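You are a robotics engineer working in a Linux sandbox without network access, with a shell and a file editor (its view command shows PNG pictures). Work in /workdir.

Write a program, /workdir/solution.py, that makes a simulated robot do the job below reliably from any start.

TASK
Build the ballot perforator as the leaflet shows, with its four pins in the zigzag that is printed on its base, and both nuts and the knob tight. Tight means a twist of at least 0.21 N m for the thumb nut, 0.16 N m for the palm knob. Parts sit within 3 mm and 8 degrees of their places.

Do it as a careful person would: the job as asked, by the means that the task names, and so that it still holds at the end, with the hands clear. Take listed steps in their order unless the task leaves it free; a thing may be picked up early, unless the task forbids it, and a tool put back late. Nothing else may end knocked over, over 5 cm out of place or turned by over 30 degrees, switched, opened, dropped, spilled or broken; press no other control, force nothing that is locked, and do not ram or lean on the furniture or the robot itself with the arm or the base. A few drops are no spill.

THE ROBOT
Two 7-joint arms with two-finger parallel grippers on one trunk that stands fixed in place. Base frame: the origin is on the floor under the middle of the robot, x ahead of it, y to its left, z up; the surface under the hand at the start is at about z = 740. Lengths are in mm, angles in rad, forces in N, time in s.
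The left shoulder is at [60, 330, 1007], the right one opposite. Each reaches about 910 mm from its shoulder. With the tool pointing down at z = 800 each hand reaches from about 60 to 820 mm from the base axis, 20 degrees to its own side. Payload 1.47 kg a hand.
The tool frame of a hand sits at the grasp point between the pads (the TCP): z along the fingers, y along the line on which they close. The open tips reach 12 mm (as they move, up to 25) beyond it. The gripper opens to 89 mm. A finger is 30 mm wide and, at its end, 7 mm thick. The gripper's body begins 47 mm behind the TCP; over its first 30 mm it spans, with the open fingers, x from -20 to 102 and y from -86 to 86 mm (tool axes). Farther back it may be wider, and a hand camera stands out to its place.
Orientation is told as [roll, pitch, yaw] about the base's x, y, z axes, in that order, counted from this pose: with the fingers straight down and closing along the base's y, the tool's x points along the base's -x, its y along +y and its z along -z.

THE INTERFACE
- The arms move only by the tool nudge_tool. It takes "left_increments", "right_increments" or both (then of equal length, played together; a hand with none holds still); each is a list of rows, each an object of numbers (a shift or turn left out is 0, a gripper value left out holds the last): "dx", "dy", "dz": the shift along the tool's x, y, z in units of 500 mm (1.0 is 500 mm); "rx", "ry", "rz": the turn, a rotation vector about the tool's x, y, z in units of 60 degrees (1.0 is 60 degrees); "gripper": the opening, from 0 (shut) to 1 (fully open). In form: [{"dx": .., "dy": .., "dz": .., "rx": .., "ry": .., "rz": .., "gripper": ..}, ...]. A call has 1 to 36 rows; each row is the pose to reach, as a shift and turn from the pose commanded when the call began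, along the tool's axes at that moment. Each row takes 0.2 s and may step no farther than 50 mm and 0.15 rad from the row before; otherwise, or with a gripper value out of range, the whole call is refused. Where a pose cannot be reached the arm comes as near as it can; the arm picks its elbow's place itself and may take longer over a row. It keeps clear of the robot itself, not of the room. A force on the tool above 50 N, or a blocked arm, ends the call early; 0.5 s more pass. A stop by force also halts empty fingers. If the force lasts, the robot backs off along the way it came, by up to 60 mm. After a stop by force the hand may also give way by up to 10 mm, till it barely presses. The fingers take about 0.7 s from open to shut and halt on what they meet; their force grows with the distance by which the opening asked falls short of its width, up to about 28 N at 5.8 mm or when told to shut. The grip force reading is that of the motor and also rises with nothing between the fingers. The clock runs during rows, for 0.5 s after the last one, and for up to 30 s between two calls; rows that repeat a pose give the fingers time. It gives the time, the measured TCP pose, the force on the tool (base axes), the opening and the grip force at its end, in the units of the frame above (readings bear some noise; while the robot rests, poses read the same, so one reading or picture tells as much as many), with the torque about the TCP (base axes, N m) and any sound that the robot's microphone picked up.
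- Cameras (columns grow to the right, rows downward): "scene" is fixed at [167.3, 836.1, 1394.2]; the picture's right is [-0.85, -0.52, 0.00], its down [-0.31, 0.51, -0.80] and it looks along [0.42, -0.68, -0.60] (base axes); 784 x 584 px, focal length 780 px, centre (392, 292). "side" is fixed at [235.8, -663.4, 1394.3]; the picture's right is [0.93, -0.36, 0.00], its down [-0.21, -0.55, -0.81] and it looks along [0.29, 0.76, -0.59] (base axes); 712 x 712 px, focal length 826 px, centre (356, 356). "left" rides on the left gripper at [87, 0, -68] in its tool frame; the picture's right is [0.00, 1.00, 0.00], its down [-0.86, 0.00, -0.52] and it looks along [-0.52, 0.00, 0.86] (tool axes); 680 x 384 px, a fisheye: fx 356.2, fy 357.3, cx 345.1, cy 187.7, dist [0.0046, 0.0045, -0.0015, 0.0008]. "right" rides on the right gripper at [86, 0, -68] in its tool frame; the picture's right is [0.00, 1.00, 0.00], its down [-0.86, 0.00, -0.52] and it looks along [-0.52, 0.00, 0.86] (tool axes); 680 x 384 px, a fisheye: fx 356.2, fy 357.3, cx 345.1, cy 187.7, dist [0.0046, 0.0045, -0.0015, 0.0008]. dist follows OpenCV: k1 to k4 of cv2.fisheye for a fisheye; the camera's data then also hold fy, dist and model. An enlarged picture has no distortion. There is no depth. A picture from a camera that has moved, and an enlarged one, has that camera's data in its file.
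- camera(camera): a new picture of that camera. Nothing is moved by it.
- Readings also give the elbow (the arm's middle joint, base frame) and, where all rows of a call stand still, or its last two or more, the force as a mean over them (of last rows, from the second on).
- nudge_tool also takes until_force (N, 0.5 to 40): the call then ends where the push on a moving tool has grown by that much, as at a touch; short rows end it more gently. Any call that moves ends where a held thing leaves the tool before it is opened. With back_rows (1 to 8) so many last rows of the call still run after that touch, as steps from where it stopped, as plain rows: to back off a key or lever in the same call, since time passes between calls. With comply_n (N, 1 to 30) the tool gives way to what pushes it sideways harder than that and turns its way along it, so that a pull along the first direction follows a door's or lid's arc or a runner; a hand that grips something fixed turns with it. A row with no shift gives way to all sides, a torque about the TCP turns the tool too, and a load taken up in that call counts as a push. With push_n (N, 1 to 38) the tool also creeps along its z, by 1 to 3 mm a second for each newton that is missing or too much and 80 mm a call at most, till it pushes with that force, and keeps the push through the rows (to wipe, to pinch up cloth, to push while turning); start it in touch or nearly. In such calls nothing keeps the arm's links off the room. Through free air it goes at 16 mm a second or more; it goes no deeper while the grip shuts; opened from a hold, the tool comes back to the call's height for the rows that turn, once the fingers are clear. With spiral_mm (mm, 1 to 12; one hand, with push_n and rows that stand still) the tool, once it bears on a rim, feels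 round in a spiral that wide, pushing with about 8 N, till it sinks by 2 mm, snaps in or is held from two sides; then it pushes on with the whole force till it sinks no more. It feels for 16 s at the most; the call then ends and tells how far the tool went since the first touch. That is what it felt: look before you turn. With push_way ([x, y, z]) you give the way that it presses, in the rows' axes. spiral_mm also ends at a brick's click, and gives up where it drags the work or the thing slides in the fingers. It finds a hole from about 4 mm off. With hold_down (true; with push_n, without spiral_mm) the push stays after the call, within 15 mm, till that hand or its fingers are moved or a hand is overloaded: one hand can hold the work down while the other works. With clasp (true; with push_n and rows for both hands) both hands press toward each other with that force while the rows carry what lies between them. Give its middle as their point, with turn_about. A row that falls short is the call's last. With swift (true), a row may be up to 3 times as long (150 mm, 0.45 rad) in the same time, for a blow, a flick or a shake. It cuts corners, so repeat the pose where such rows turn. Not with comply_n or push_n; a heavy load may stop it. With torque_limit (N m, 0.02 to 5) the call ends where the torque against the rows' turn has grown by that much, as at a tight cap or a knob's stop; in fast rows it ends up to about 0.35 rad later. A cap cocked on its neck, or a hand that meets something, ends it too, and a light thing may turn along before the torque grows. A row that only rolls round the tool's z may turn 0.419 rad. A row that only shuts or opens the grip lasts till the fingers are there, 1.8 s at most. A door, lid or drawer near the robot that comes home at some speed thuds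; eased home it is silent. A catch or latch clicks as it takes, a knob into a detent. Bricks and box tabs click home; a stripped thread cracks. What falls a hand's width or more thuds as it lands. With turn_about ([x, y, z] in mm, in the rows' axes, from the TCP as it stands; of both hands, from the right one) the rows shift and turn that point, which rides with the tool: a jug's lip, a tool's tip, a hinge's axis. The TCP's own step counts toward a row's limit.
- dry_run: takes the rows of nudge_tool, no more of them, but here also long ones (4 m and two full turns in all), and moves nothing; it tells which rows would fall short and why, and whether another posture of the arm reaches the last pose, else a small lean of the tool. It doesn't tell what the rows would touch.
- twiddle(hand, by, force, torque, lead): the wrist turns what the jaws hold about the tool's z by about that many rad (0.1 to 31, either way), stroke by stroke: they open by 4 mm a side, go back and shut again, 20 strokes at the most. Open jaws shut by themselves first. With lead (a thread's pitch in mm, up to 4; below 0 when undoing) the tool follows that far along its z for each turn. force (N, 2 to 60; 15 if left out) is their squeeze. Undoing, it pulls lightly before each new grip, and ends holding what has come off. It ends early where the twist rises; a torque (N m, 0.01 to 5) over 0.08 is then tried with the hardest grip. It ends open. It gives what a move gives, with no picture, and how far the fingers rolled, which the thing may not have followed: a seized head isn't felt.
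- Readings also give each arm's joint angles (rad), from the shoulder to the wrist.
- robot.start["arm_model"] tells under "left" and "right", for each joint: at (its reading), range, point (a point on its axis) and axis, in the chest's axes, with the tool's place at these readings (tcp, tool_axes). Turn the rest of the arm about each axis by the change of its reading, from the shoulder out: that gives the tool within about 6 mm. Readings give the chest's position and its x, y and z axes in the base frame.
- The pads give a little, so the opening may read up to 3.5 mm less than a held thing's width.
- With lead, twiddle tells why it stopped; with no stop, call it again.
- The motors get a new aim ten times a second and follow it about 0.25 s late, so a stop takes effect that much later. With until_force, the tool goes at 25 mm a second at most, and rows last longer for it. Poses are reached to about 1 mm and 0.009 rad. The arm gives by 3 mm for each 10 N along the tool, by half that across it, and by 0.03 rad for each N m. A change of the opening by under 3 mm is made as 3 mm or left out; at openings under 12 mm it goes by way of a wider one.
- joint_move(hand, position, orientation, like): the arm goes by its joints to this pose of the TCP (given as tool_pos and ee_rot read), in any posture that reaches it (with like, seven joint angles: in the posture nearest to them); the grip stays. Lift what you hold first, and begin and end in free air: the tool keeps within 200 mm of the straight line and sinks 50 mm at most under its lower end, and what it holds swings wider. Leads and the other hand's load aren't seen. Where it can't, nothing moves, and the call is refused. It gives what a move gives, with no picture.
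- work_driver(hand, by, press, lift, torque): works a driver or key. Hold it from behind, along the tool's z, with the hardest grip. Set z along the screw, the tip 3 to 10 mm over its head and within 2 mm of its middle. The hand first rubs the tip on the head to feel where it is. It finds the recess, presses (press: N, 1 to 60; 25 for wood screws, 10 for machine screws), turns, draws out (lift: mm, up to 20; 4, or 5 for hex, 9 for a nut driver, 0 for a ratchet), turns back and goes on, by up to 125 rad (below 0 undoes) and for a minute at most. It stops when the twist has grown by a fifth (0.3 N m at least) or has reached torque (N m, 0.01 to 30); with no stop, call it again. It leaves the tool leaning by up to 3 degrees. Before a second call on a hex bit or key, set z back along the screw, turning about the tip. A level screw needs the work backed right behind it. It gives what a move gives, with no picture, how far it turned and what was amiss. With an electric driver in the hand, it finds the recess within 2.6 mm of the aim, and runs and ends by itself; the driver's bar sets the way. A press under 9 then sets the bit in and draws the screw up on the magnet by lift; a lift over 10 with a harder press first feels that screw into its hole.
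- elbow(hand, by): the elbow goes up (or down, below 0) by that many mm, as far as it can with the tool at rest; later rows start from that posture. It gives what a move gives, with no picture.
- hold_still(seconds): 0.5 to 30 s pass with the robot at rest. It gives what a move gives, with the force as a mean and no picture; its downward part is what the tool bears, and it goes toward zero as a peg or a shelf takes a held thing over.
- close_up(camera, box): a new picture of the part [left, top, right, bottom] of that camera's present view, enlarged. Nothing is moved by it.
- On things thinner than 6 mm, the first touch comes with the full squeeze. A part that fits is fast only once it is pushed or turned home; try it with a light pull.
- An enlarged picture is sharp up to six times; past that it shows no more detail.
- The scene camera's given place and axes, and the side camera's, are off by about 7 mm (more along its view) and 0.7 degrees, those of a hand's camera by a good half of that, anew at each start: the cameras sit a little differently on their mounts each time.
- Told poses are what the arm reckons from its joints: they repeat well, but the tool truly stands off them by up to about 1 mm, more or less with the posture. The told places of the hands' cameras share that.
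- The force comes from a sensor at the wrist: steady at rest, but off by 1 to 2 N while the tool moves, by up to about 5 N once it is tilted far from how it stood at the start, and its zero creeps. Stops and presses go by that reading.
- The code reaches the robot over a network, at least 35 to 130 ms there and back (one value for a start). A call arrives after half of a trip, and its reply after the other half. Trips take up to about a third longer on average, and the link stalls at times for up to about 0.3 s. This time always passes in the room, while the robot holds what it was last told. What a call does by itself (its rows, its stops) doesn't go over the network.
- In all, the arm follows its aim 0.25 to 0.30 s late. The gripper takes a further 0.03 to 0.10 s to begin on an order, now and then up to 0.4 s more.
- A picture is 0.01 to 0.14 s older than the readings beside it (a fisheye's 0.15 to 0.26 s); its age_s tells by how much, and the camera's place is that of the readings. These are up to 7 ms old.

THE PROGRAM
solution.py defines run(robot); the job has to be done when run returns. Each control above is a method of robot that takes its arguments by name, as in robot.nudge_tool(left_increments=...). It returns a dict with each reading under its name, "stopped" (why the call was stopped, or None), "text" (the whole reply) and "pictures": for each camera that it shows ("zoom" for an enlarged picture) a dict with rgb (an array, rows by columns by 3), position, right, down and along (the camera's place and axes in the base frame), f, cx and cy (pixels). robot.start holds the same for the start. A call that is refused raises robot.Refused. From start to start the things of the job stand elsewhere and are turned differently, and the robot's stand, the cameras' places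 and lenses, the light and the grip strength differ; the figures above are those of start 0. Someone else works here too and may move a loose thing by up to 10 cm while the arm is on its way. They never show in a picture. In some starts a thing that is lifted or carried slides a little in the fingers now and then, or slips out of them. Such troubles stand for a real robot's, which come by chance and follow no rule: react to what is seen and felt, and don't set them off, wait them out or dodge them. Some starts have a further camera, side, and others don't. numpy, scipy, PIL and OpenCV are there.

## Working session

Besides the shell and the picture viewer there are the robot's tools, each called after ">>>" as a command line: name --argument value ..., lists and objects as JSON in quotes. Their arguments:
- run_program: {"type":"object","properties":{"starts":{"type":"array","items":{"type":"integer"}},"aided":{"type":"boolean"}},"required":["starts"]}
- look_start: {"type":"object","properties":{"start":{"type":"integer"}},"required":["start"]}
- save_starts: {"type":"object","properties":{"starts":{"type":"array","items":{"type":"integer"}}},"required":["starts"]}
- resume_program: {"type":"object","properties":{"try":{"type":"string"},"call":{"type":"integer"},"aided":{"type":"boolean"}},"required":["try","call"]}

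Start 0 reads:
time: 0.0
left_tool_pos: [411.2, 211.7, 1085.4]
left_ee_rot: [0.002, -0.002, 0.0]
left_wrist_force: [0.0, 0.0, 0.0]
left_torque: [0.0, 0.0, 0.0]
left_grip_width: 88.7
left_grasp_force: 0.0
left_joint angles: [1.485, -0.634, -0.827, 2.039, -0.454, 1.566, -2.374]
left_elbow: [86.1, 478.0, 1264.3]
right_tool_pos: [457.8, -68.7, 1004.4]
right_ee_rot: [0.0, 0.0, -0.002]
right_wrist_force: [0.0, 0.0, 0.0]
right_torque: [0.0, 0.0, 0.0]
right_grip_width: 88.7
right_grasp_force: 0.1
right_joint angles: [0.487, 0.0, 0.094, 1.934, 0.0, 1.208, -2.559]
right_elbow: [104.0, -301.0, 1300.0]
chest position: [-0.0, -0.0, 1006.9]
chest axes: [[1.0, -0.0004, 0.0], [0.0004, 1.0, 0.0], [0.0, 0.0, 1.0]]
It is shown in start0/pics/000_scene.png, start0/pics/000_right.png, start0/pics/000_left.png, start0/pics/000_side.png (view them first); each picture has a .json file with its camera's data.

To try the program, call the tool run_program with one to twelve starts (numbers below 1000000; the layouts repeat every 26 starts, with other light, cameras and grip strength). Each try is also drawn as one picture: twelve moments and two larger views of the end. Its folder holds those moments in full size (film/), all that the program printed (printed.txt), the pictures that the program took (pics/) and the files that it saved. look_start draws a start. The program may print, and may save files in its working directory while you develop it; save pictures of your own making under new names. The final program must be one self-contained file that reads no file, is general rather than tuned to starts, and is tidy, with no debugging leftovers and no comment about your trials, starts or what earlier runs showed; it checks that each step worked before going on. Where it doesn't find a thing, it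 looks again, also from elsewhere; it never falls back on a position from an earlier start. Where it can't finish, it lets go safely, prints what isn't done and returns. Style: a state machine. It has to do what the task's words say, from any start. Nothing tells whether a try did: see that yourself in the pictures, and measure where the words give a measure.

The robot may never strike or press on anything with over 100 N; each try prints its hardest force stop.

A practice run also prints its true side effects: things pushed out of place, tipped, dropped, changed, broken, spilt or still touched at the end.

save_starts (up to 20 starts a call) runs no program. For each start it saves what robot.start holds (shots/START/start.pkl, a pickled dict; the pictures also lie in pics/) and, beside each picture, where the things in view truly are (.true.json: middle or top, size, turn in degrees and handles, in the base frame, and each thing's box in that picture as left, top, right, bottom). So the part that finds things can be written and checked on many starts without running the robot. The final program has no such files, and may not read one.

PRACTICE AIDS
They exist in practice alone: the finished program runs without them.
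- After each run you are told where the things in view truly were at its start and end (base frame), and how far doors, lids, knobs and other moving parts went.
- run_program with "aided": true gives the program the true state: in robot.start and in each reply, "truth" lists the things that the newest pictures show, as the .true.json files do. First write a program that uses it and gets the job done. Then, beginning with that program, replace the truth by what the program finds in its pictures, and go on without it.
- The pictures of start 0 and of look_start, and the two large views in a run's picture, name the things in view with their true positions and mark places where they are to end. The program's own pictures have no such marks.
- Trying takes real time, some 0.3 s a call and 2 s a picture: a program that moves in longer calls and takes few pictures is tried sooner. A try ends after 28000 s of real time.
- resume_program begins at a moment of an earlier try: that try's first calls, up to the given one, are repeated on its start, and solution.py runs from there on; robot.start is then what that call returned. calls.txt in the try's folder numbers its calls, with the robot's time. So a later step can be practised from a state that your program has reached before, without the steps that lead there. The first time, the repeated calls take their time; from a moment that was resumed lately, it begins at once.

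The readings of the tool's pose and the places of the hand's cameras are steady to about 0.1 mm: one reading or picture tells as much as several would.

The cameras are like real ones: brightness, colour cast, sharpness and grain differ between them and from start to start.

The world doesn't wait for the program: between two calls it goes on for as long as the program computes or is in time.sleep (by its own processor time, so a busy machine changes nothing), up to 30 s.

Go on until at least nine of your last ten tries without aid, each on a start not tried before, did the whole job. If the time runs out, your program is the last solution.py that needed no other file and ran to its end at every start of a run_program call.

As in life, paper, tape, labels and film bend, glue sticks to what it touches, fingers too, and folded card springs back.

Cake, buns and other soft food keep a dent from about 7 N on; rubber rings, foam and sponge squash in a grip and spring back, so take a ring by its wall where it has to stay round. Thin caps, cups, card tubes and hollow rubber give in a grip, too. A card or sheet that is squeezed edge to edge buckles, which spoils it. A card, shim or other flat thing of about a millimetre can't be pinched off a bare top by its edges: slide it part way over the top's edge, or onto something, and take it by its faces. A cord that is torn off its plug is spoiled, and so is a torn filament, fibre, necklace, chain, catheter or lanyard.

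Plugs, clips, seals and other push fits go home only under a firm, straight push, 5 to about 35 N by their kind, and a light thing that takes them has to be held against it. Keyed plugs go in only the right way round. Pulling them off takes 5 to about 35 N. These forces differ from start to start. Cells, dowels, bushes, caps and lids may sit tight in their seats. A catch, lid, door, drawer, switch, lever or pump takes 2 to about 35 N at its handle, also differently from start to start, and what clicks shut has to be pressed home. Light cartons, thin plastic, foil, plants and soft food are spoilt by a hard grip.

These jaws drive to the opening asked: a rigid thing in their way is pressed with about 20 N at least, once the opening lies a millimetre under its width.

```bash
cd /workdir && ls -laR . | head -50 && cat start0/pics/*.json | head -150; nproc; free -g
```

```text
.:
total 16
drwxr-xr-x  4 agent agent 4096 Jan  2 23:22 .
drwxr-xr-x 22 root  root  4096 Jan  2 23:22 ..
drwxr-xr-x  2 agent agent 4096 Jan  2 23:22 pics
drwxr-xr-x  3 agent agent 4096 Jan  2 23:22 start0

./pics:
total 8
drwxr-xr-x 2 agent agent 4096 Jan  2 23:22 .
drwxr-xr-x 4 agent agent 4096 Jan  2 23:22 ..

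./start0:
total 12
drwxr-xr-x 3 agent agent 4096 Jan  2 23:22 .
drwxr-xr-x 4 agent agent 4096 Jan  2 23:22 ..
drwxr-xr-x 2 agent agent 4096 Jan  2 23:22 pics

./start0/pics:
total 2056
drwxr-xr-x 2 agent agent   4096 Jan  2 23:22 .
drwxr-xr-x 3 agent agent   4096 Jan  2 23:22 ..
-rw-r--r-- 1 agent agent    268 Jan  1  1970 000_left.json
-rw-r--r-- 1 agent agent 354576 Jan  1  1970 000_left.png
-rw-r--r-- 1 agent agent    270 Jan  1  1970 000_right.json
-rw-r--r-- 1 agent agent 404286 Jan  1  1970 000_right.png
-rw-r--r-- 1 agent agent    194 Jan  1  1970 000_scene.json
-rw-r--r-- 1 agent agent 661050 Jan  1  1970 000_scene.png
-rw-r--r-- 1 agent agent    192 Jan  1  1970 000_side.json
-rw-r--r-- 1 agent agent 651722 Jan  1  1970 000_side.png
{"position": [324.9, 212.6, 1152.4], "right": [0.0012, 1.0, 0.001], "down": [0.8556, -0.0015, 0.5176], "along": [0.5176, 0.0003, -0.8556], "f": 356.2, "cx": 345.1, "cy": 187.7, "fy": 357.3, "dist": [0.0046, 0.0045, -0.0015, 0.0008], "model": "fisheye", "age_s": 0.248}{"position": [371.5, -69.0, 1070.5], "right": [0.0016, 1.0, -0.001], "down": [0.8565, -0.0008, 0.5161], "along": [0.5161, -0.0018, -0.8565], "f": 356.2, "cx": 345.1, "cy": 187.7, "fy": 357.3, "dist": [0.0046, 0.0045, -0.0015, 0.0008], "model": "fisheye", "age_s": 0.185}{"position": [167.3, 836.1, 1394.2], "right": [-0.8517, -0.524, 0.0], "down": [-0.3131, 0.509, -0.8018], "along": [0.4202, -0.6829, -0.5976], "f": 779.6, "cx": 392.0, "cy": 292.0, "age_s": 0.04}{"position": [235.8, -663.4, 1394.3], "right": [0.9345, -0.356, 0.0], "down": [-0.2087, -0.548, -0.81], "along": [0.2884, 0.757, -0.5864], "f": 826.3, "cx": 356.0, "cy": 356.0, "age_s": 0.037}2
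               total        used        free      shared  buff/cache   available
Mem:               3           0           3           0           0           3
Swap:              0           0           0
```

View /workdir/start0/pics/000_scene.png

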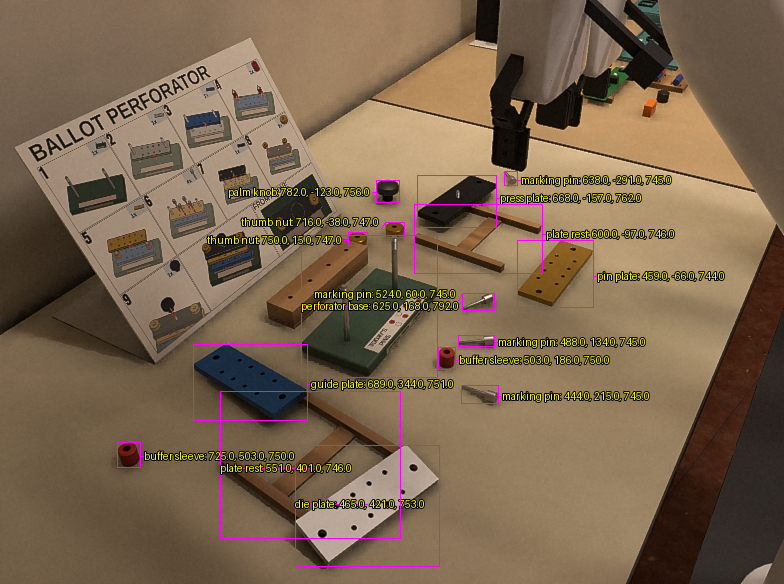

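View /workdir/start0/pics/000_right.png

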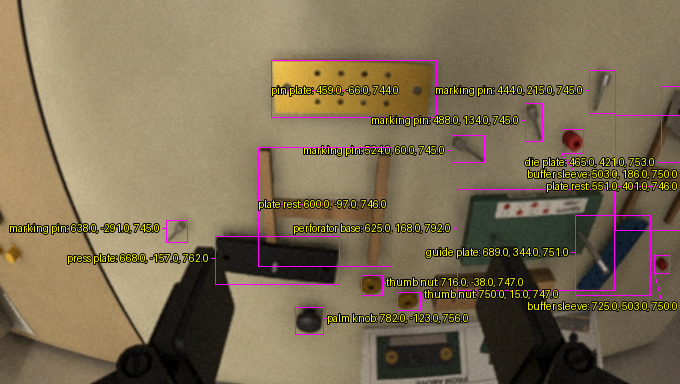

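View /workdir/start0/pics/000_left.png

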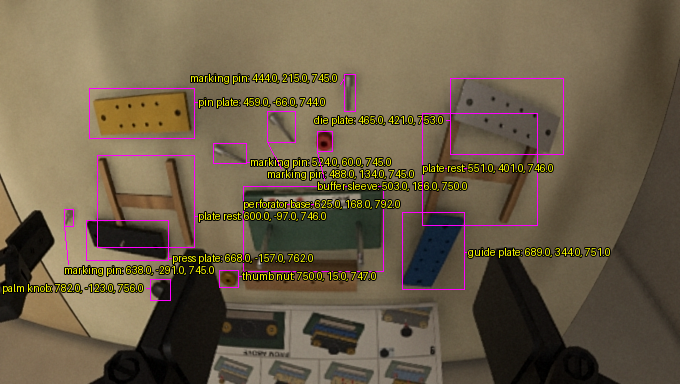

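View /workdir/start0/pics/000_side.png

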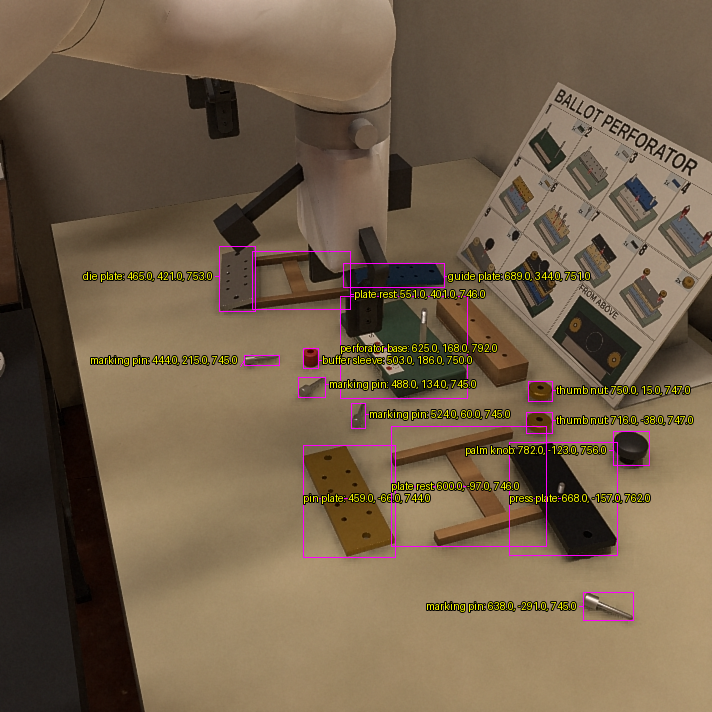

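>>> save_starts --starts '[0,1,2,3,4,5,6,7,8,9,10,11,12,13,14,15,16,17,18,19]'

```text
shots/0: start.pkl, pics/000_scene.true.json, pics/000_right.true.json, pics/000_left.true.json, pics/000_side.true.json
shots/1: start.pkl, pics/000_scene.true.json, pics/000_right.true.json, pics/000_left.true.json, pics/000_side.true.json
shots/2: start.pkl, pics/000_scene.true.json, pics/000_right.true.json, pics/000_left.true.json, pics/000_side.true.json
shots/3: start.pkl, pics/000_scene.true.json, pics/000_right.true.json, pics/000_left.true.json, pics/000_side.true.json
shots/4: start.pkl, pics/000_scene.true.json, pics/000_right.true.json, pics/000_left.true.json, pics/000_side.true.json
shots/5: start.pkl, pics/000_scene.true.json, pics/000_right.true.json, pics/000_left.true.json, pics/000_side.true.json
shots/6: start.pkl, pics/000_scene.true.json, pics/000_right.true.json, pics/000_left.true.json, pics/000_side.true.json
shots/7: start.pkl, pics/000_scene.true.json, pics/000_right.true.json, pics/000_left.true.json, pics/000_side.true.json
shots/8: start.pkl, pics/000_scene.true.json, pics/000_right.true.json, pics/000_left.true.json, pics/000_side.true.json
shots/9: start.pkl, pics/000_scene.true.json, pics/000_right.true.json, pics/000_left.true.json, pics/000_side.true.json
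shots/10: start.pkl, pics/000_scene.true.json, pics/000_right.true.json, pics/000_left.true.json, pics/000_side.true.json
shots/11: start.pkl, pics/000_scene.true.json, pics/000_right.true.json, pics/000_left.true.json, pics/000_side.true.json
shots/12: start.pkl, pics/000_scene.true.json, pics/000_right.true.json, pics/000_left.true.json, pics/000_side.true.json
shots/13: start.pkl, pics/000_scene.true.json, pics/000_right.true.json, pics/000_left.true.json, pics/000_side.true.json
shots/14: start.pkl, pics/000_scene.true.json, pics/000_right.true.json, pics/000_left.true.json, pics/000_side.true.json
shots/15: start.pkl, pics/000_scene.true.json, pics/000_right.true.json, pics/000_left.true.json, pics/000_side.true.json
shots/16: start.pkl, pics/000_scene.true.json, pics/000_right.true.json, pics/000_left.true.json, pics/000_side.true.json
shots/17: start.pkl, pics/000_scene.true.json, pics/000_right.true.json, pics/000_left.true.json, pics/000_side.true.json
shots/18: start.pkl, pics/000_scene.true.json, pics/000_right.true.json, pics/000_left.true.json, pics/000_side.true.json
shots/19: start.pkl, pics/000_scene.true.json, pics/000_right.true.json, pics/000_left.true.json, pics/000_side.true.json
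```

>>> save_starts --starts '[20,21,22,23,24,25]'

```text
shots/20: start.pkl, pics/000_scene.true.json, pics/000_right.true.json, pics/000_left.true.json, pics/000_side.true.json
shots/21: start.pkl, pics/000_scene.true.json, pics/000_right.true.json, pics/000_left.true.json, pics/000_side.true.json
shots/22: start.pkl, pics/000_scene.true.json, pics/000_right.true.json, pics/000_left.true.json, pics/000_side.true.json
shots/23: start.pkl, pics/000_scene.true.json, pics/000_right.true.json, pics/000_left.true.json, pics/000_side.true.json
shots/24: start.pkl, pics/000_scene.true.json, pics/000_right.true.json, pics/000_left.true.json, pics/000_side.true.json
shots/25: start.pkl, pics/000_scene.true.json, pics/000_right.true.json, pics/000_left.true.json, pics/000_side.true.json
```

```bash
cd /workdir && ls shots/0 shots/0/pics; python3 -c "
import json,pickle
d=json.load(open('shots/0/pics/000_scene.true.json'))
print(type(d))
for t in (d if isinstance(d,list) else d.items()): print(t)
s=pickle.load(open('shots/0/start.pkl','rb'))
for k,v in s.items():
    if k!='pictures': print(k,repr(v))
for k,v in s['pictures'].items(): print(k,{a:(b if a!='rgb' else b.shape) for a,b in v.items()})
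"; python3 -V; pip list 2>/dev/null
```

```text
shots/0:
pics
start.pkl

shots/0/pics:
000_left.json
000_left.png
000_left.true.json
000_right.json
000_right.png
000_right.true.json
000_scene.json
000_scene.png
000_scene.true.json
000_side.json
000_side.png
000_side.true.json
<class 'dict'>
('time_s', 0.0)
('things', [{'name': 'perforator base', 'centre': [625.0, 168.0, 792.0], 'size': [190.0, 100.0, 105.0], 'yaw': -88.0, 'tilt': 0, 'foot_top_z': [740.0, 845.0], 'box': [301, 235, 437, 377]}, {'name': 'die plate', 'centre': [465.0, 421.0, 753.0], 'size': [150.0, 52.0, 8.0], 'yaw': 75.0, 'tilt': 14, 'foot_top_z': [740.0, 766.0], 'box': [295, 445, 439, 566]}, {'name': 'guide plate', 'centre': [689.0, 344.0, 751.0], 'size': [150.0, 52.0, 10.0], 'yaw': 170.0, 'tilt': 5, 'foot_top_z': [740.0, 762.0], 'box': [193, 344, 307, 420]}, {'name': 'pin plate', 'centre': [459.0, -66.0, 744.0], 'size': [150.0, 52.0, 8.0], 'yaw': -91.0, 'tilt': 0, 'foot_top_z': [740.0, 748.0], 'box': [517, 240, 593, 307]}, {'name': 'press plate', 'centre': [668.0, -157.0, 762.0], 'size': [150.0, 52.0, 21.0], 'yaw': 83.0, 'tilt': 0, 'foot_top_z': [752.0, 773.0], 'box': [417, 175, 496, 227]}, {'name': 'marking pin', 'centre': [524.0, 60.0, 745.0], 'size': [12.0, 12.0, 46.0], 'yaw': -33.0, 'tilt': 83, 'foot_top_z': [736.0, 754.0], 'box': [462, 293, 494, 310]}, {'name': 'marking pin', 'centre': [488.0, 134.0, 745.0], 'size': [12.0, 12.0, 46.0], 'yaw': -59.0, 'tilt': 83, 'foot_top_z': [735.0, 754.0], 'box': [458, 335, 494, 346]}, {'name': 'marking pin', 'centre': [444.0, 215.0, 745.0], 'size': [12.0, 12.0, 46.0], 'yaw': -90.0, 'tilt': 83, 'foot_top_z': [735.0, 754.0], 'box': [461, 385, 498, 403]}, {'name': 'marking pin', 'centre': [638.0, -291.0, 745.0], 'size': [12.0, 12.0, 46.0], 'yaw': -136.0, 'tilt': 83,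 'foot_top_z': [736.0, 754.0], 'box': [504, 171, 517, 185]}, {'name': 'buffer sleeve', 'centre': [503.0, 186.0, 750.0], 'size': [20.0, 20.0, 20.0], 'yaw': -67.0, 'tilt': 0, 'foot_top_z': [740.0, 760.0], 'box': [438, 347, 455, 369]}, {'name': 'buffer sleeve', 'centre': [725.0, 503.0, 750.0], 'size': [20.0, 20.0, 20.0], 'yaw': 179.0, 'tilt': 0, 'foot_top_z': [740.0, 760.0], 'box': [117, 442, 140, 467]}, {'name': 'thumb nut', 'centre': [750.0, 15.0, 747.0], 'size': [30.0, 30.0, 14.0], 'yaw': 88.0, 'tilt': 0, 'foot_top_z': [740.0, 754.0], 'box': [348, 232, 367, 245]}, {'name': 'thumb nut', 'centre': [716.0, -38.0, 747.0], 'size': [30.0, 30.0, 14.0], 'yaw': 148.0, 'tilt': 0, 'foot_top_z': [740.0, 754.0], 'box': [385, 222, 404, 237]}, {'name': 'palm knob', 'centre': [782.0, -123.0, 756.0], 'size': [38.0, 38.0, 32.0], 'yaw': -147.0, 'tilt': 0, 'foot_top_z': [740.0, 772.0], 'box': [376, 180, 399, 202]}, {'name': 'plate rest', 'centre': [600.0, -97.0, 746.0], 'size': [136.0, 150.0, 12.0], 'yaw': -92.0, 'tilt': 0, 'foot_top_z': [740.0, 752.0], 'box': [414, 204, 542, 273]}, {'name': 'plate rest', 'centre': [551.0, 401.0, 746.0], 'size': [136.0, 150.0, 12.0], 'yaw': -97.0, 'tilt': 0, 'foot_top_z': [740.0, 752.0], 'box': [220, 391, 400, 538]}])
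stopped None
text 'time: 0.0\nleft_tool_pos: [411.2, 211.7, 1085.4]\nleft_ee_rot: [0.002, -0.002, 0.0]\nleft_wrist_force: [0.0, 0.0, 0.0]\nleft_torque: [0.0, 0.0, 0.0]\nleft_grip_width: 88.7\nleft_grasp_force: 0.0\nleft_joint angles: [1.485, -0.634, -0.827, 2.039, -0.454, 1.566, -2.374]\nleft_elbow: [86.1, 478.0, 1264.3]\nright_tool_pos: [457.8, -68.7, 1004.4]\nright_ee_rot: [0.0, 0.0, -0.002]\nright_wrist_force: [0.0, 0.0, 0.0]\nright_torque: [0.0, 0.0, 0.0]\nright_grip_width: 88.7\nright_grasp_force: 0.1\nright_joint angles: [0.487, 0.0, 0.094, 1.934, 0.0, 1.208, -2.559]\nright_elbow: [104.0, -301.0, 1300.0]\nchest position: [-0.0, -0.0, 1006.9]\nchest axes: [[1.0, -0.0004, 0.0], [0.0004, 1.0, 0.0], [0.0, 0.0, 1.0]]'
time 0.0
left_tool_pos [411.2, 211.7, 1085.4]
left_ee_rot [0.002, -0.002, 0.0]
left_wrist_force [0.0, 0.0, 0.0]
left_torque [0.0, 0.0, 0.0]
left_grip_width 88.7
left_grasp_force 0.0
left_joint angles [1.485, -0.634, -0.827, 2.039, -0.454, 1.566, -2.374]
left_elbow [86.1, 478.0, 1264.3]
right_tool_pos [457.8, -68.7, 1004.4]
right_ee_rot [0.0, 0.0, -0.002]
right_wrist_force [0.0, 0.0, 0.0]
right_torque [0.0, 0.0, 0.0]
right_grip_width 88.7
right_grasp_force 0.1
right_joint angles [0.487, 0.0, 0.094, 1.934, 0.0, 1.208, -2.559]
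right_elbow [104.0, -301.0, 1300.0]
chest position [-0.0, -0.0, 1006.9]
chest axes [[1.0, -0.0004, 0.0], [0.0004, 1.0, 0.0], [0.0, 0.0, 1.0]]
arm_model {'left': {'at': [1.48458, -0.63408, -0.82711, 2.03802, -0.45396, 1.56643, -2.37435], 'range': [[-3.05433, 3.05433], [-2.02458, 2.05949], [-3.05433, 3.05433], [-0.05236, 3.15905], [-3.05433, 3.05433], [-1.65806, 3.10669], [-3.05433, 3.05433]], 'point': [[60.0, 330.0, 0.0], [60.0, 330.0, 0.0], [45.0, 502.9, 236.0], [86.0, 477.7, 257.1], [356.2, 264.0, 325.2], [356.2, 264.0, 325.2], [411.0, 211.5, 228.2]], 'axis': [[0.0, 0.0, -1.0], [0.9963, 0.0862, 0.0], [0.0511, -0.5902, -0.8056], [0.6234, 0.649, -0.436], [-0.7196, 0.6944, 0.0047], [0.6944, 0.7196, 0.0028], [-0.0018, -0.0022, 1.0]], 'slides': [False, False, False, False, False, False, False], 'tcp': [411.3, 211.8, 78.4], 'tool_axes': [[-1.0, 0.0004, -0.0018], [0.0004, 1.0, 0.0022], [0.0018, 0.0022, -1.0]]}, 'right': {'at': [0.4873, -0.0007, 0.09425, 1.93348, 0.0, 1.20864, -2.55918], 'range': [[-3.05433, 3.05433], [-2.02458, 2.05949], [-3.05433, 3.05433], [-0.05236, 3.15905], [-3.05433, 3.05433], [-1.65806, 3.10669], [-3.05433, 3.05433]], 'point': [[60.0, -330.0, 0.0], [60.0, -330.0, 0.0], [59.8, -330.1, 293.0], [103.7, -301.3, 293.0], [394.3, -110.3, 244.2], [394.3, -110.3, 244.2], [457.8, -68.5, 147.2]], 'axis': [[0.0, 0.0, 1.0], [-0.4682, 0.8836, 0.0], [-0.0006, -0.0003, 1.0], [-0.5493, 0.8357, -0.0001], [0.7815, 0.5136, -0.3542], [-0.5493, 0.8356, -0.0001], [0.0002, 0.0, -1.0]], 'slides': [False, False, False, False, False, False, False], 'tcp': [457.9, -68.5, -2.6], 'tool_axes': [[-1.0, 0.0009, -0.0002], [0.0009, 1.0, 0.0], [0.0002, 0.0, -1.0]]}}
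scene {'position': array([ 167.3,  836.1, 1394.2]), 'right': array([-0.8517, -0.524 ,  0.    ]), 'down': array([-0.3131,  0.509 , -0.8018]), 'along': array([ 0.4202, -0.6829, -0.5976]), 'f': 779.6, 'cx': 392.0, 'cy': 292.0, 'age_s': 0.04, 'rgb': (584, 784, 3)}
right {'position': array([ 371.5,  -69. , 1070.5]), 'right': array([ 0.0016,  1.    , -0.001 ]), 'down': array([ 8.565e-01, -8.000e-04,  5.161e-01]), 'along': array([ 0.5161, -0.0018, -0.8565]), 'f': 356.2, 'cx': 345.1, 'cy': 187.7, 'fy': 357.3, 'dist': array([ 0.0046,  0.0045, -0.0015,  0.0008]), 'model': 'fisheye', 'age_s': 0.185, 'rgb': (384, 680, 3)}
left {'position': array([ 324.9,  212.6, 1152.4]), 'right': array([0.0012, 1.    , 0.001 ]), 'down': array([ 0.8556, -0.0015,  0.5176]), 'along': array([ 5.176e-01,  3.000e-04, -8.556e-01]), 'f': 356.2, 'cx': 345.1, 'cy': 187.7, 'fy': 357.3, 'dist': array([ 0.0046,  0.0045, -0.0015,  0.0008]), 'model': 'fisheye', 'age_s': 0.248, 'rgb': (384, 680, 3)}
side {'position': array([ 235.8, -663.4, 1394.3]), 'right': array([ 0.9345, -0.356 ,  0.    ]), 'down': array([-0.2087, -0.548 , -0.81  ]), 'along': array([ 0.2884,  0.757 , -0.5864]), 'f': 826.3, 'cx': 356.0, 'cy': 356.0, 'age_s': 0.037, 'rgb': (712, 712, 3)}
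Python 3.13.15
```

```bash
cd /workdir && python3 -c "
import numpy,scipy,cv2,PIL; print(numpy.__version__,scipy.__version__,cv2.__version__,PIL.__version__)
try:
    import matplotlib; print('mpl')
except Exception as e: print(e)
try:
    import torch; print('torch')
except Exception as e: print(e)
try:
    import sklearn; print('sk')
except Exception as e: print(e)
"; which gcc g++ cc
cat > /tmp/a.py <<'E'
import json,pickle,glob
for s in range(26):
    T={}
    for f in glob.glob(f'shots/{s}/pics/*.true.json'):
        for t in json.load(open(f))['things']:
            T[(t['name'],tuple(t['centre']))]=t
    st=pickle.load(open(f'shots/{s}/start.pkl','rb'))
    print('==',s,list(st['pictures']),st['left_tool_pos'],st['right_tool_pos'],st['chest position'])
    for k,t in sorted(T.items()): print('  ',t['name'],t['centre'],t['size'],t['yaw'],t['tilt'],t['foot_top_z'])
E
python3 /tmp/a.py > /tmp/all.txt; head -120 /tmp/all.txt
```

```text
2.3.5 1.16.1 4.12.0 12.3.0
No module named 'matplotlib'
No module named 'torch'
No module named 'sklearn'
== 0 ['scene', 'right', 'left', 'side'] [411.2, 211.7, 1085.4] [457.8, -68.7, 1004.4] [-0.0, -0.0, 1006.9]
   buffer sleeve [503.0, 186.0, 750.0] [20.0, 20.0, 20.0] -67.0 0 [740.0, 760.0]
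   buffer sleeve [725.0, 503.0, 750.0] [20.0, 20.0, 20.0] 179.0 0 [740.0, 760.0]
   die plate [465.0, 421.0, 753.0] [150.0, 52.0, 8.0] 75.0 14 [740.0, 766.0]
   guide plate [689.0, 344.0, 751.0] [150.0, 52.0, 10.0] 170.0 5 [740.0, 762.0]
   marking pin [444.0, 215.0, 745.0] [12.0, 12.0, 46.0] -90.0 83 [735.0, 754.0]
   marking pin [488.0, 134.0, 745.0] [12.0, 12.0, 46.0] -59.0 83 [735.0, 754.0]
   marking pin [524.0, 60.0, 745.0] [12.0, 12.0, 46.0] -33.0 83 [736.0, 754.0]
   marking pin [638.0, -291.0, 745.0] [12.0, 12.0, 46.0] -136.0 83 [736.0, 754.0]
   palm knob [782.0, -123.0, 756.0] [38.0, 38.0, 32.0] -147.0 0 [740.0, 772.0]
   perforator base [625.0, 168.0, 792.0] [190.0, 100.0, 105.0] -88.0 0 [740.0, 845.0]
   pin plate [459.0, -66.0, 744.0] [150.0, 52.0, 8.0] -91.0 0 [740.0, 748.0]
   plate rest [551.0, 401.0, 746.0] [136.0, 150.0, 12.0] -97.0 0 [740.0, 752.0]
   plate rest [600.0, -97.0, 746.0] [136.0, 150.0, 12.0] -92.0 0 [740.0, 752.0]
   press plate [668.0, -157.0, 762.0] [150.0, 52.0, 21.0] 83.0 0 [752.0, 773.0]
   thumb nut [716.0, -38.0, 747.0] [30.0, 30.0, 14.0] 148.0 0 [740.0, 754.0]
   thumb nut [750.0, 15.0, 747.0] [30.0, 30.0, 14.0] 88.0 0 [740.0, 754.0]
== 1 ['scene', 'right', 'left', 'side'] [463.9, 228.7, 1056.9] [445.3, -128.5, 993.1] [-0.0, 0.1, 1007.1]
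   buffer sleeve [657.0, 89.0, 750.0] [20.0, 20.0, 20.0] 127.0 0 [740.0, 760.0]
   buffer sleeve [728.0, 511.0, 750.0] [20.0, 20.0, 20.0] 112.0 0 [740.0, 760.0]
   die plate [418.0, 411.0, 744.0] [150.0, 52.0, 8.0] 0.0 0 [740.0, 748.0]
   guide plate [662.0, 325.0, 754.0] [150.0, 52.0, 10.0] 68.0 7 [740.0, 768.0]
   marking pin [565.0, 262.0, 745.0] [12.0, 12.0, 46.0] 0.0 83 [735.0, 754.0]
   marking pin [783.0, 228.0, 745.0] [12.0, 12.0, 46.0] -91.0 83 [736.0, 754.0]
   marking pin [786.0, 374.0, 745.0] [12.0, 12.0, 46.0] -161.0 83 [736.0, 754.0]
   marking pin [869.0, -110.0, 745.0] [12.0, 12.0, 46.0] -110.0 83 [736.0, 754.0]
   palm knob [607.0, -209.0, 756.0] [38.0, 38.0, 32.0] 132.0 0 [740.0, 772.0]
   perforator base [513.0, 117.0, 792.0] [190.0, 100.0, 105.0] 131.0 0 [740.0, 845.0]
   pin plate [373.0, -50.0, 744.0] [150.0, 52.0, 8.0] -13.0 0 [740.0, 748.0]
   plate rest [595.0, -95.0, 746.0] [136.0, 150.0, 12.0] -90.0 0 [740.0, 752.0]
   plate rest [595.0, 375.0, 746.0] [136.0, 150.0, 12.0] -90.0 0 [740.0, 752.0]
   press plate [728.0, -115.0, 750.0] [150.0, 52.0, 21.0] -79.0 0 [740.0, 761.0]
   thumb nut [668.0, -286.0, 747.0] [30.0, 30.0, 14.0] -152.0 0 [740.0, 754.0]
   thumb nut [776.0, -39.0, 747.0] [30.0, 30.0, 14.0] -170.0 0 [740.0, 754.0]
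== 2 ['scene', 'right', 'left', 'side'] [403.1, 228.2, 1069.6] [452.7, -97.3, 994.5] [0.1, 0.2, 1007.1]
   buffer sleeve [609.0, 266.0, 750.0] [20.0, 20.0, 20.0] -50.0 0 [740.0, 760.0]
   buffer sleeve [818.0, 455.0, 750.0] [20.0, 20.0, 20.0] -18.0 0 [740.0, 760.0]
   die plate [536.0, 399.0, 750.0] [150.0, 52.0, 8.0] -106.0 5 [740.0, 761.0]
   guide plate [674.0, 402.0, 757.0] [150.0, 52.0, 10.0] -90.0 0 [752.0, 762.0]
   marking pin [440.0, 167.0, 745.0] [12.0, 12.0, 46.0] 27.0 83 [736.0, 754.0]
   marking pin [545.0, 221.0, 745.0] [12.0, 12.0, 46.0] 118.0 83 [736.0, 754.0]
   marking pin [725.0, 286.0, 745.0] [12.0, 12.0, 46.0] 166.0 83 [736.0, 754.0]
   marking pin [791.0, 300.0, 745.0] [12.0, 12.0, 46.0] 88.0 83 [736.0, 754.0]
   palm knob [687.0, -153.0, 756.0] [38.0, 38.0, 32.0] 67.0 0 [740.0, 772.0]
   perforator base [645.0, 140.0, 792.0] [190.0, 100.0, 105.0] -90.0 0 [740.0, 845.0]
   pin plate [509.0, -62.0, 756.0] [150.0, 52.0, 8.0] -105.0 0 [752.0, 760.0]
   plate rest [567.0, -82.0, 746.0] [136.0, 150.0, 12.0] -87.0 0 [740.0, 752.0]
   plate rest [629.0, 402.0, 746.0] [136.0, 150.0, 12.0] -90.0 0 [740.0, 752.0]
   press plate [612.0, -80.0, 762.0] [150.0, 52.0, 21.0] -87.0 0 [752.0, 773.0]
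   thumb nut [657.0, -241.0, 747.0] [30.0, 30.0, 14.0] -172.0 0 [740.0, 754.0]
   thumb nut [749.0, -305.0, 747.0] [30.0, 30.0, 14.0] -117.0 0 [740.0, 754.0]
== 3 ['scene', 'right', 'left', 'side'] [399.1, 233.5, 1052.8] [456.2, -76.7, 1024.0] [0.1, -0.2, 1007.1]
   buffer sleeve [612.0, 482.0, 750.0] [20.0, 20.0, 20.0] -133.0 0 [740.0, 760.0]
   buffer sleeve [737.0, 329.0, 750.0] [20.0, 20.0, 20.0] -50.0 0 [740.0, 760.0]
   die plate [484.0, 334.0, 744.0] [150.0, 52.0, 8.0] 87.0 0 [740.0, 748.0]
   guide plate [640.0, 375.0, 757.0] [150.0, 52.0, 10.0] -90.0 0 [752.0, 762.0]
   marking pin [429.0, 75.0, 745.0] [12.0, 12.0, 46.0] 104.0 83 [736.0, 754.0]
   marking pin [510.0, 226.0, 745.0] [12.0, 12.0, 46.0] -108.0 83 [736.0, 754.0]
   marking pin [705.0, -12.0, 745.0] [12.0, 12.0, 46.0] 13.0 83 [736.0, 754.0]
   marking pin [830.0, -66.0, 745.0] [12.0, 12.0, 46.0] 54.0 83 [736.0, 754.0]
   palm knob [532.0, -242.0, 756.0] [38.0, 38.0, 32.0] 47.0 0 [740.0, 772.0]
   perforator base [603.0, 166.0, 792.0] [190.0, 100.0, 105.0] -88.0 0 [740.0, 845.0]
   pin plate [445.0, -72.0, 751.0] [150.0, 52.0, 8.0] -153.0 5 [740.0, 761.0]
   plate rest [570.0, -83.0, 746.0] [136.0, 150.0, 12.0] -85.0 0 [740.0, 752.0]
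   plate rest [595.0, 375.0, 746.0] [136.0, 150.0, 12.0] -90.0 0 [740.0, 752.0]
   press plate [596.0, -36.0, 761.0] [150.0, 52.0, 21.0] 82.0 5 [743.0, 779.0]
   thumb nut [722.0, -113.0, 747.0] [30.0, 30.0, 14.0] -126.0 0 [740.0, 754.0]
   thumb nut [838.0, -167.0, 747.0] [30.0, 30.0, 14.0] -153.0 0 [740.0, 754.0]
== 4 ['scene', 'right', 'left', 'side'] [375.8, 340.8, 1086.2] [390.4, -29.7, 1074.4] [0.1, -0.0, 1007.0]
   buffer sleeve [725.0, 427.0, 750.0] [20.0, 20.0, 20.0] 98.0 0 [740.0, 760.0]
   buffer sleeve [743.0, 362.0, 750.0] [20.0, 20.0, 20.0] -114.0 0 [740.0, 760.0]
   die plate [593.0, 524.0, 754.0] [150.0, 52.0, 8.0] -120.0 5 [743.0, 765.0]
   guide plate [811.0, 547.0, 745.0] [150.0, 52.0, 10.0] 150.0 0 [740.0, 750.0]
   marking pin [400.0, 342.0, 745.0] [12.0, 12.0, 46.0] 143.0 83 [735.0, 754.0]
   marking pin [562.0, 341.0, 745.0] [12.0, 12.0, 46.0] 179.0 83 [736.0, 754.0]
   marking pin [602.0, 345.0, 745.0] [12.0, 12.0, 46.0] -171.0 83 [736.0, 754.0]
   marking pin [665.0, 380.0, 745.0] [12.0, 12.0, 46.0] 139.0 83 [736.0, 754.0]
   palm knob [802.0, -45.0, 756.0] [38.0, 38.0, 32.0] -97.0 0 [740.0, 772.0]
   perforator base [436.0, 173.0, 792.0] [190.0, 100.0, 105.0] 178.0 0 [740.0, 845.0]
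   pin plate [494.0, -104.0, 744.0] [150.0, 52.0, 8.0] 92.0 0 [740.0, 748.0]
   plate rest [597.0, 491.0, 746.0] [136.0, 150.0, 12.0] -92.0 0 [740.0, 752.0]
   plate rest [625.0, 3.0, 746.0] [136.0, 150.0, 12.0] -62.0 0 [740.0, 752.0]
   press plate [670.0, 61.0, 760.0] [150.0, 52.0, 21.0] -45.0 7 [740.0, 779.0]
   thumb nut [743.0, -166.0, 747.0] [30.0, 30.0, 14.0] -94.0 0 [740.0, 754.0]
   thumb nut [777.0, 19.0, 747.0] [30.0, 30.0, 14.0] -161.0 0 [740.0, 754.0]
== 5 ['scene', 'right', 'left', 'side'] [403.1, 432.4, 1071.0] [386.3, -60.4, 1067.2] [0.1, 0.0, 1006.9]
   buffer sleeve [337.0, 327.0, 750.0] [20.0, 20.0, 20.0] -82.0 0 [740.0, 760.0]
   buffer sleeve [782.0, 235.0, 750.0] [20.0, 20.0, 20.0] 113.0 0 [740.0, 760.0]
   die plate [524.0, 476.0, 756.0] [150.0, 52.0, 8.0] -94.0 0 [752.0, 760.0]
   guide plate [631.0, 473.0, 757.0] [150.0, 52.0, 10.0] 97.0 0 [752.0, 762.0]
   marking pin [400.0, 238.0, 745.0] [12.0, 12.0, 46.0] 100.0 83 [735.0, 754.0]
   marking pin [602.0, -179.0, 745.0] [12.0, 12.0, 46.0] 169.0 83 [736.0, 754.0]
   marking pin [718.0, -13.0, 745.0] [12.0, 12.0, 46.0] -37.0 83 [736.0, 754.0]
   marking pin [797.0, 38.0, 745.0] [12.0, 12.0, 46.0] 83.0 83 [735.0, 754.0]
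   palm knob [667.0, 103.0, 756.0] [38.0, 38.0, 32.0] -96.0 0 [740.0, 772.0]
   perforator base [549.0, 261.0, 792.0] [190.0, 100.0, 105.0] 170.0 0 [740.0, 845.0]
   pin plate [470.0, 6.0, 752.0] [150.0, 52.0, 8.0] 45.0 6 [740.0, 764.0]
   plate rest [569.0, 473.0, 746.0] [136.0, 150.0, 12.0] -94.0 0 [740.0, 752.0]
   plate rest [583.0, -40.0, 746.0] [136.0, 150.0, 12.0] -88.0 0 [740.0, 752.0]
   press plate [704.0, -134.0, 758.0] [150.0, 52.0, 21.0] 134.0 5 [740.0, 775.0]
   thumb nut [440.0, 160.0, 747.0] [30.0, 30.0, 14.0] 66.0 0 [740.0, 754.0]
   thumb nut [796.0, -12.0, 747.0] [30.0, 30.0, 14.0] 19.0 0 [740.0, 754.0]
== 6 ['scene', 'right', 'left', 'side'] [393.8, 242.8, 1048.8] [427.6, -176.5, 1025.5] [-0.0, 0.0, 1007.0]
   buffer sleeve [459.0, 241.0, 750.0] [20.0, 20.0, 20.0] -3.0 0 [740.0, 760.0]
   buffer sleeve [569.0, 123.0, 750.0] [20.0, 20.0, 20.0] 179.0 0 [740.0, 760.0]
   die plate [476.0, 472.0, 751.0] [150.0, 52.0, 8.0] -45.0 5 [740.0, 762.0]
   guide plate [668.0, 327.0, 754.0] [150.0, 52.0, 10.0] -121.0 7 [740.0, 768.0]
   marking pin [622.0, 83.0, 745.0] [12.0, 12.0, 46.0] 172.0 83 [735.0, 754.0]
   marking pin [666.0, 140.0, 745.0] [12.0, 12.0, 46.0] 7.0 83 [736.0, 754.0]
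   marking pin [682.0, -227.0, 745.0] [12.0, 12.0, 46.0] 116.0 83 [736.0, 754.0]
   marking pin [794.0, 470.0, 745.0] [12.0, 12.0, 46.0] -123.0 83 [736.0, 754.0]
   palm knob [706.0, -42.0, 756.0] [38.0, 38.0, 32.0] 23.0 0 [740.0, 772.0]
   perforator base [419.0, 132.0, 792.0] [190.0, 100.0, 105.0] -15.0 0 [740.0, 845.0]
   pin plate [422.0, -151.0, 744.0] [150.0, 52.0, 8.0] -31.0 0 [740.0, 748.0]
   plate rest [560.0, -92.0, 746.0] [136.0, 150.0, 12.0] -117.0 0 [740.0, 752.0]
   plate rest [595.0, 375.0, 746.0] [136.0, 150.0, 12.0] -90.0 0 [740.0, 752.0]
   press plate [617.0, -87.0, 759.0] [150.0, 52.0, 21.0] 100.0 7 [740.0, 779.0]
   thumb nut [582.0, 212.0, 747.0] [30.0, 30.0, 14.0] -58.0 0 [740.0, 754.0]
   thumb nut [830.0, -224.0, 747.0] [30.0, 30.0, 14.0] -94.0 0 [740.0, 754.0]
== 7 ['scene', 'right', 'left', 'side'] [385.9, 255.9, 1092.4] [451.5, -100.5, 1036.6] [-0.2, 0.0, 1007.0]which: no gcc in (/usr/local/sbin:/usr/local/bin:/usr/sbin:/usr/bin:/sbin:/bin)
which: no g++ in (/usr/local/sbin:/usr/local/bin:/usr/sbin:/usr/bin:/sbin:/bin)
which: no cc in (/usr/local/sbin:/usr/local/bin:/usr/sbin:/usr/bin:/sbin:/bin)
```

```bash
cd /workdir && cat > solution.py <<'E'
def run(robot):
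    for cam,box in [('scene',[10,30,350,370]),('scene',[20,120,150,260]),('scene',[100,70,230,200]),('scene',[170,40,300,170]),('scene',[70,190,200,320]),('scene',[150,130,280,260]),('scene',[210,120,340,250]),('scene',[110,240,240,370]),('scene',[280,220,450,390]),('side',[450,80,712,400]),('side',[330,280,540,420])]:
        r=robot.close_up(camera=cam,box=box)
        z=r['pictures']['zoom']
        print({k:(v if k!='rgb' else v.shape) for k,v in z.items()}, r['text'][:300])
E
```

```text
(no output)
```

>>> run_program --starts '[0]'

```text
start 0: the program ran to its end; ended at 1 s after 11 calls; force stops 0; side effects: none; picture: runs/003_start0/film.png
truly, at the start (base frame, mm): perforator base middle [625.0, 168.0, 792.0], turned -88.0 degrees; die plate middle [465.0, 421.0, 753.0], turned 75.0 degrees; guide plate middle [689.0, 344.0, 751.0], turned 170.0 degrees; pin plate middle [459.0, -66.0, 744.0], turned -91.0 degrees; press plate middle [668.0, -157.0, 762.0], turned 83.0 degrees; marking pin middle [524.0, 60.0, 745.0], turned -33.0 degrees; marking pin middle [488.0, 134.0, 745.0], turned -59.0 degrees; marking pin middle [444.0, 215.0, 745.0], turned -90.0 degrees; marking pin middle [638.0, -291.0, 745.0], turned -136.0 degrees; buffer sleeve middle [503.0, 186.0, 750.0], turned -67.0 degrees; buffer sleeve middle [725.0, 503.0, 750.0], turned 179.0 degrees; thumb nut middle [750.0, 15.0, 747.0], turned 88.0 degrees; thumb nut middle [716.0, -38.0, 747.0], turned 148.0 degrees; palm knob middle [782.0, -123.0, 756.0], turned -147.0 degrees; plate rest middle [600.0, -97.0, 746.0], turned -92.0 degrees; plate rest middle [551.0, 401.0, 746.0], turned -97.0 degrees
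truly, at the end (base frame, mm): perforator base middle [625.0, 168.0, 792.0], turned -88.0 degrees; die plate middle [465.0, 421.0, 753.0], turned 75.0 degrees; guide plate middle [689.0, 344.0, 751.0], turned 170.0 degrees; pin plate middle [459.0, -66.0, 744.0], turned -91.0 degrees; press plate middle [668.0, -157.0, 762.0], turned 83.0 degrees; marking pin middle [524.0, 60.0, 745.0], turned -33.0 degrees; marking pin middle [488.0, 134.0, 745.0], turned -59.0 degrees; marking pin middle [444.0, 215.0, 745.0], turned -90.0 degrees; marking pin middle [638.0, -291.0, 745.0], turned -136.0 degrees; buffer sleeve middle [503.0, 186.0, 750.0], turned -67.0 degrees; buffer sleeve middle [725.0, 503.0, 750.0], turned 179.0 degrees; thumb nut middle [750.0, 15.0, 747.0], turned 88.0 degrees; thumb nut middle [716.0, -38.0, 747.0], turned 148.0 degrees; palm knob middle [782.0, -123.0, 756.0], turned -147.0 degrees; plate rest middle [600.0, -97.0, 746.0], turned -92.0 degrees; plate rest middle [551.0, 401.0, 746.0], turned -97.0 degrees
22, 'rgb': (584, 784, 3)} 4.49 times; it has an f, cx and cy of its own
{'position': array([ 167.3,  836.1, 1394.2]), 'right': array([-0.8517, -0.524 ,  0.    ]), 'down': array([-0.3131,  0.509 , -0.8018]), 'along': array([ 0.4202, -0.6829, -0.5976]), 'f': 3502.0, 'cx': 1097.3, 'cy': 1132.1, 'age_s': 0.026, 'rgb': (584, 784, 3)} 4.49 times; it has an f, cx and cy of its own
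{'position': array([ 167.3,  836.1, 1394.2]), 'right': array([-0.8517, -0.524 ,  0.    ]), 'down': array([-0.3131,  0.509 , -0.8018]), 'along': array([ 0.4202, -0.6829, -0.5976]), 'f': 3502.0, 'cx': 1546.5, 'cy': 458.2, 'age_s': 0.052, 'rgb': (584, 784, 3)} 4.49 times; it has an f, cx and cy of its own
{'position': array([ 167.3,  836.1, 1394.2]), 'right': array([-0.8517, -0.524 ,  0.    ]), 'down': array([-0.3131,  0.509 , -0.8018]), 'along': array([ 0.4202, -0.6829, -0.5976]), 'f': 3502.0, 'cx': 1187.1, 'cy': 727.8, 'age_s': 0.045, 'rgb': (584, 784, 3)} 4.49 times; it has an f, cx and cy of its own
{'position': array([ 167.3,  836.1, 1394.2]), 'right': array([-0.8517, -0.524 ,  0.    ]), 'down': array([-0.3131,  0.509 , -0.8018]), 'along': array([ 0.4202, -0.6829, -0.5976]), 'f': 3502.0, 'cx': 917.6, 'cy': 772.7, 'age_s': 0.049, 'rgb': (584, 784, 3)} 4.49 times; it has an f, cx and cy of its own
{'position': array([ 167.3,  836.1, 1394.2]), 'right': array([-0.8517, -0.524 ,  0.    ]), 'down': array([-0.3131,  0.509 , -0.8018]), 'along': array([ 0.4202, -0.6829, -0.5976]), 'f': 3502.0, 'cx': 1366.8, 'cy': 233.6, 'age_s': 0.052, 'rgb': (584, 784, 3)} 4.49 times; it has an f, cx and cy of its own
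{'position': array([ 167.3,  836.1, 1394.2]), 'right': array([-0.8517, -0.524 ,  0.    ]), 'down': array([-0.3131,  0.509 , -0.8018]), 'along': array([ 0.4202, -0.6829, -0.5976]), 'f': 2678.0, 'cx': 484.8, 'cy': 247.3, 'age_s': 0.022, 'rgb': (584, 784, 3)} 3.44 times; it has an f, cx and cy of its own
{'position': array([ 235.8, -663.4, 1394.3]), 'right': array([ 0.9345, -0.356 ,  0.    ]), 'down': array([-0.2087, -0.548 , -0.81  ]), 'along': array([ 0.2884,  0.757 , -0.5864]), 'f': 1838.6, 'cx': -80.1, 'cy': 614.1, 'age_s': 0.056, 'rgb': (712, 712, 3)} 2.23 times; it has an f, cx and cy of its own
{'position': array([ 235.8, -663.4, 1394.3]), 'right': array([ 0.9345, -0.356 ,  0.    ]), 'down': array([-0.2087, -0.548 , -0.81  ]), 'along': array([ 0.2884,  0.757 , -0.5864]), 'f': 2801.7, 'cx': 88.2, 'cy': 376.3, 'age_s': 0.039, 'rgb': (712, 712, 3)} 3.39 times; it has an f, cx and cy of its own
```

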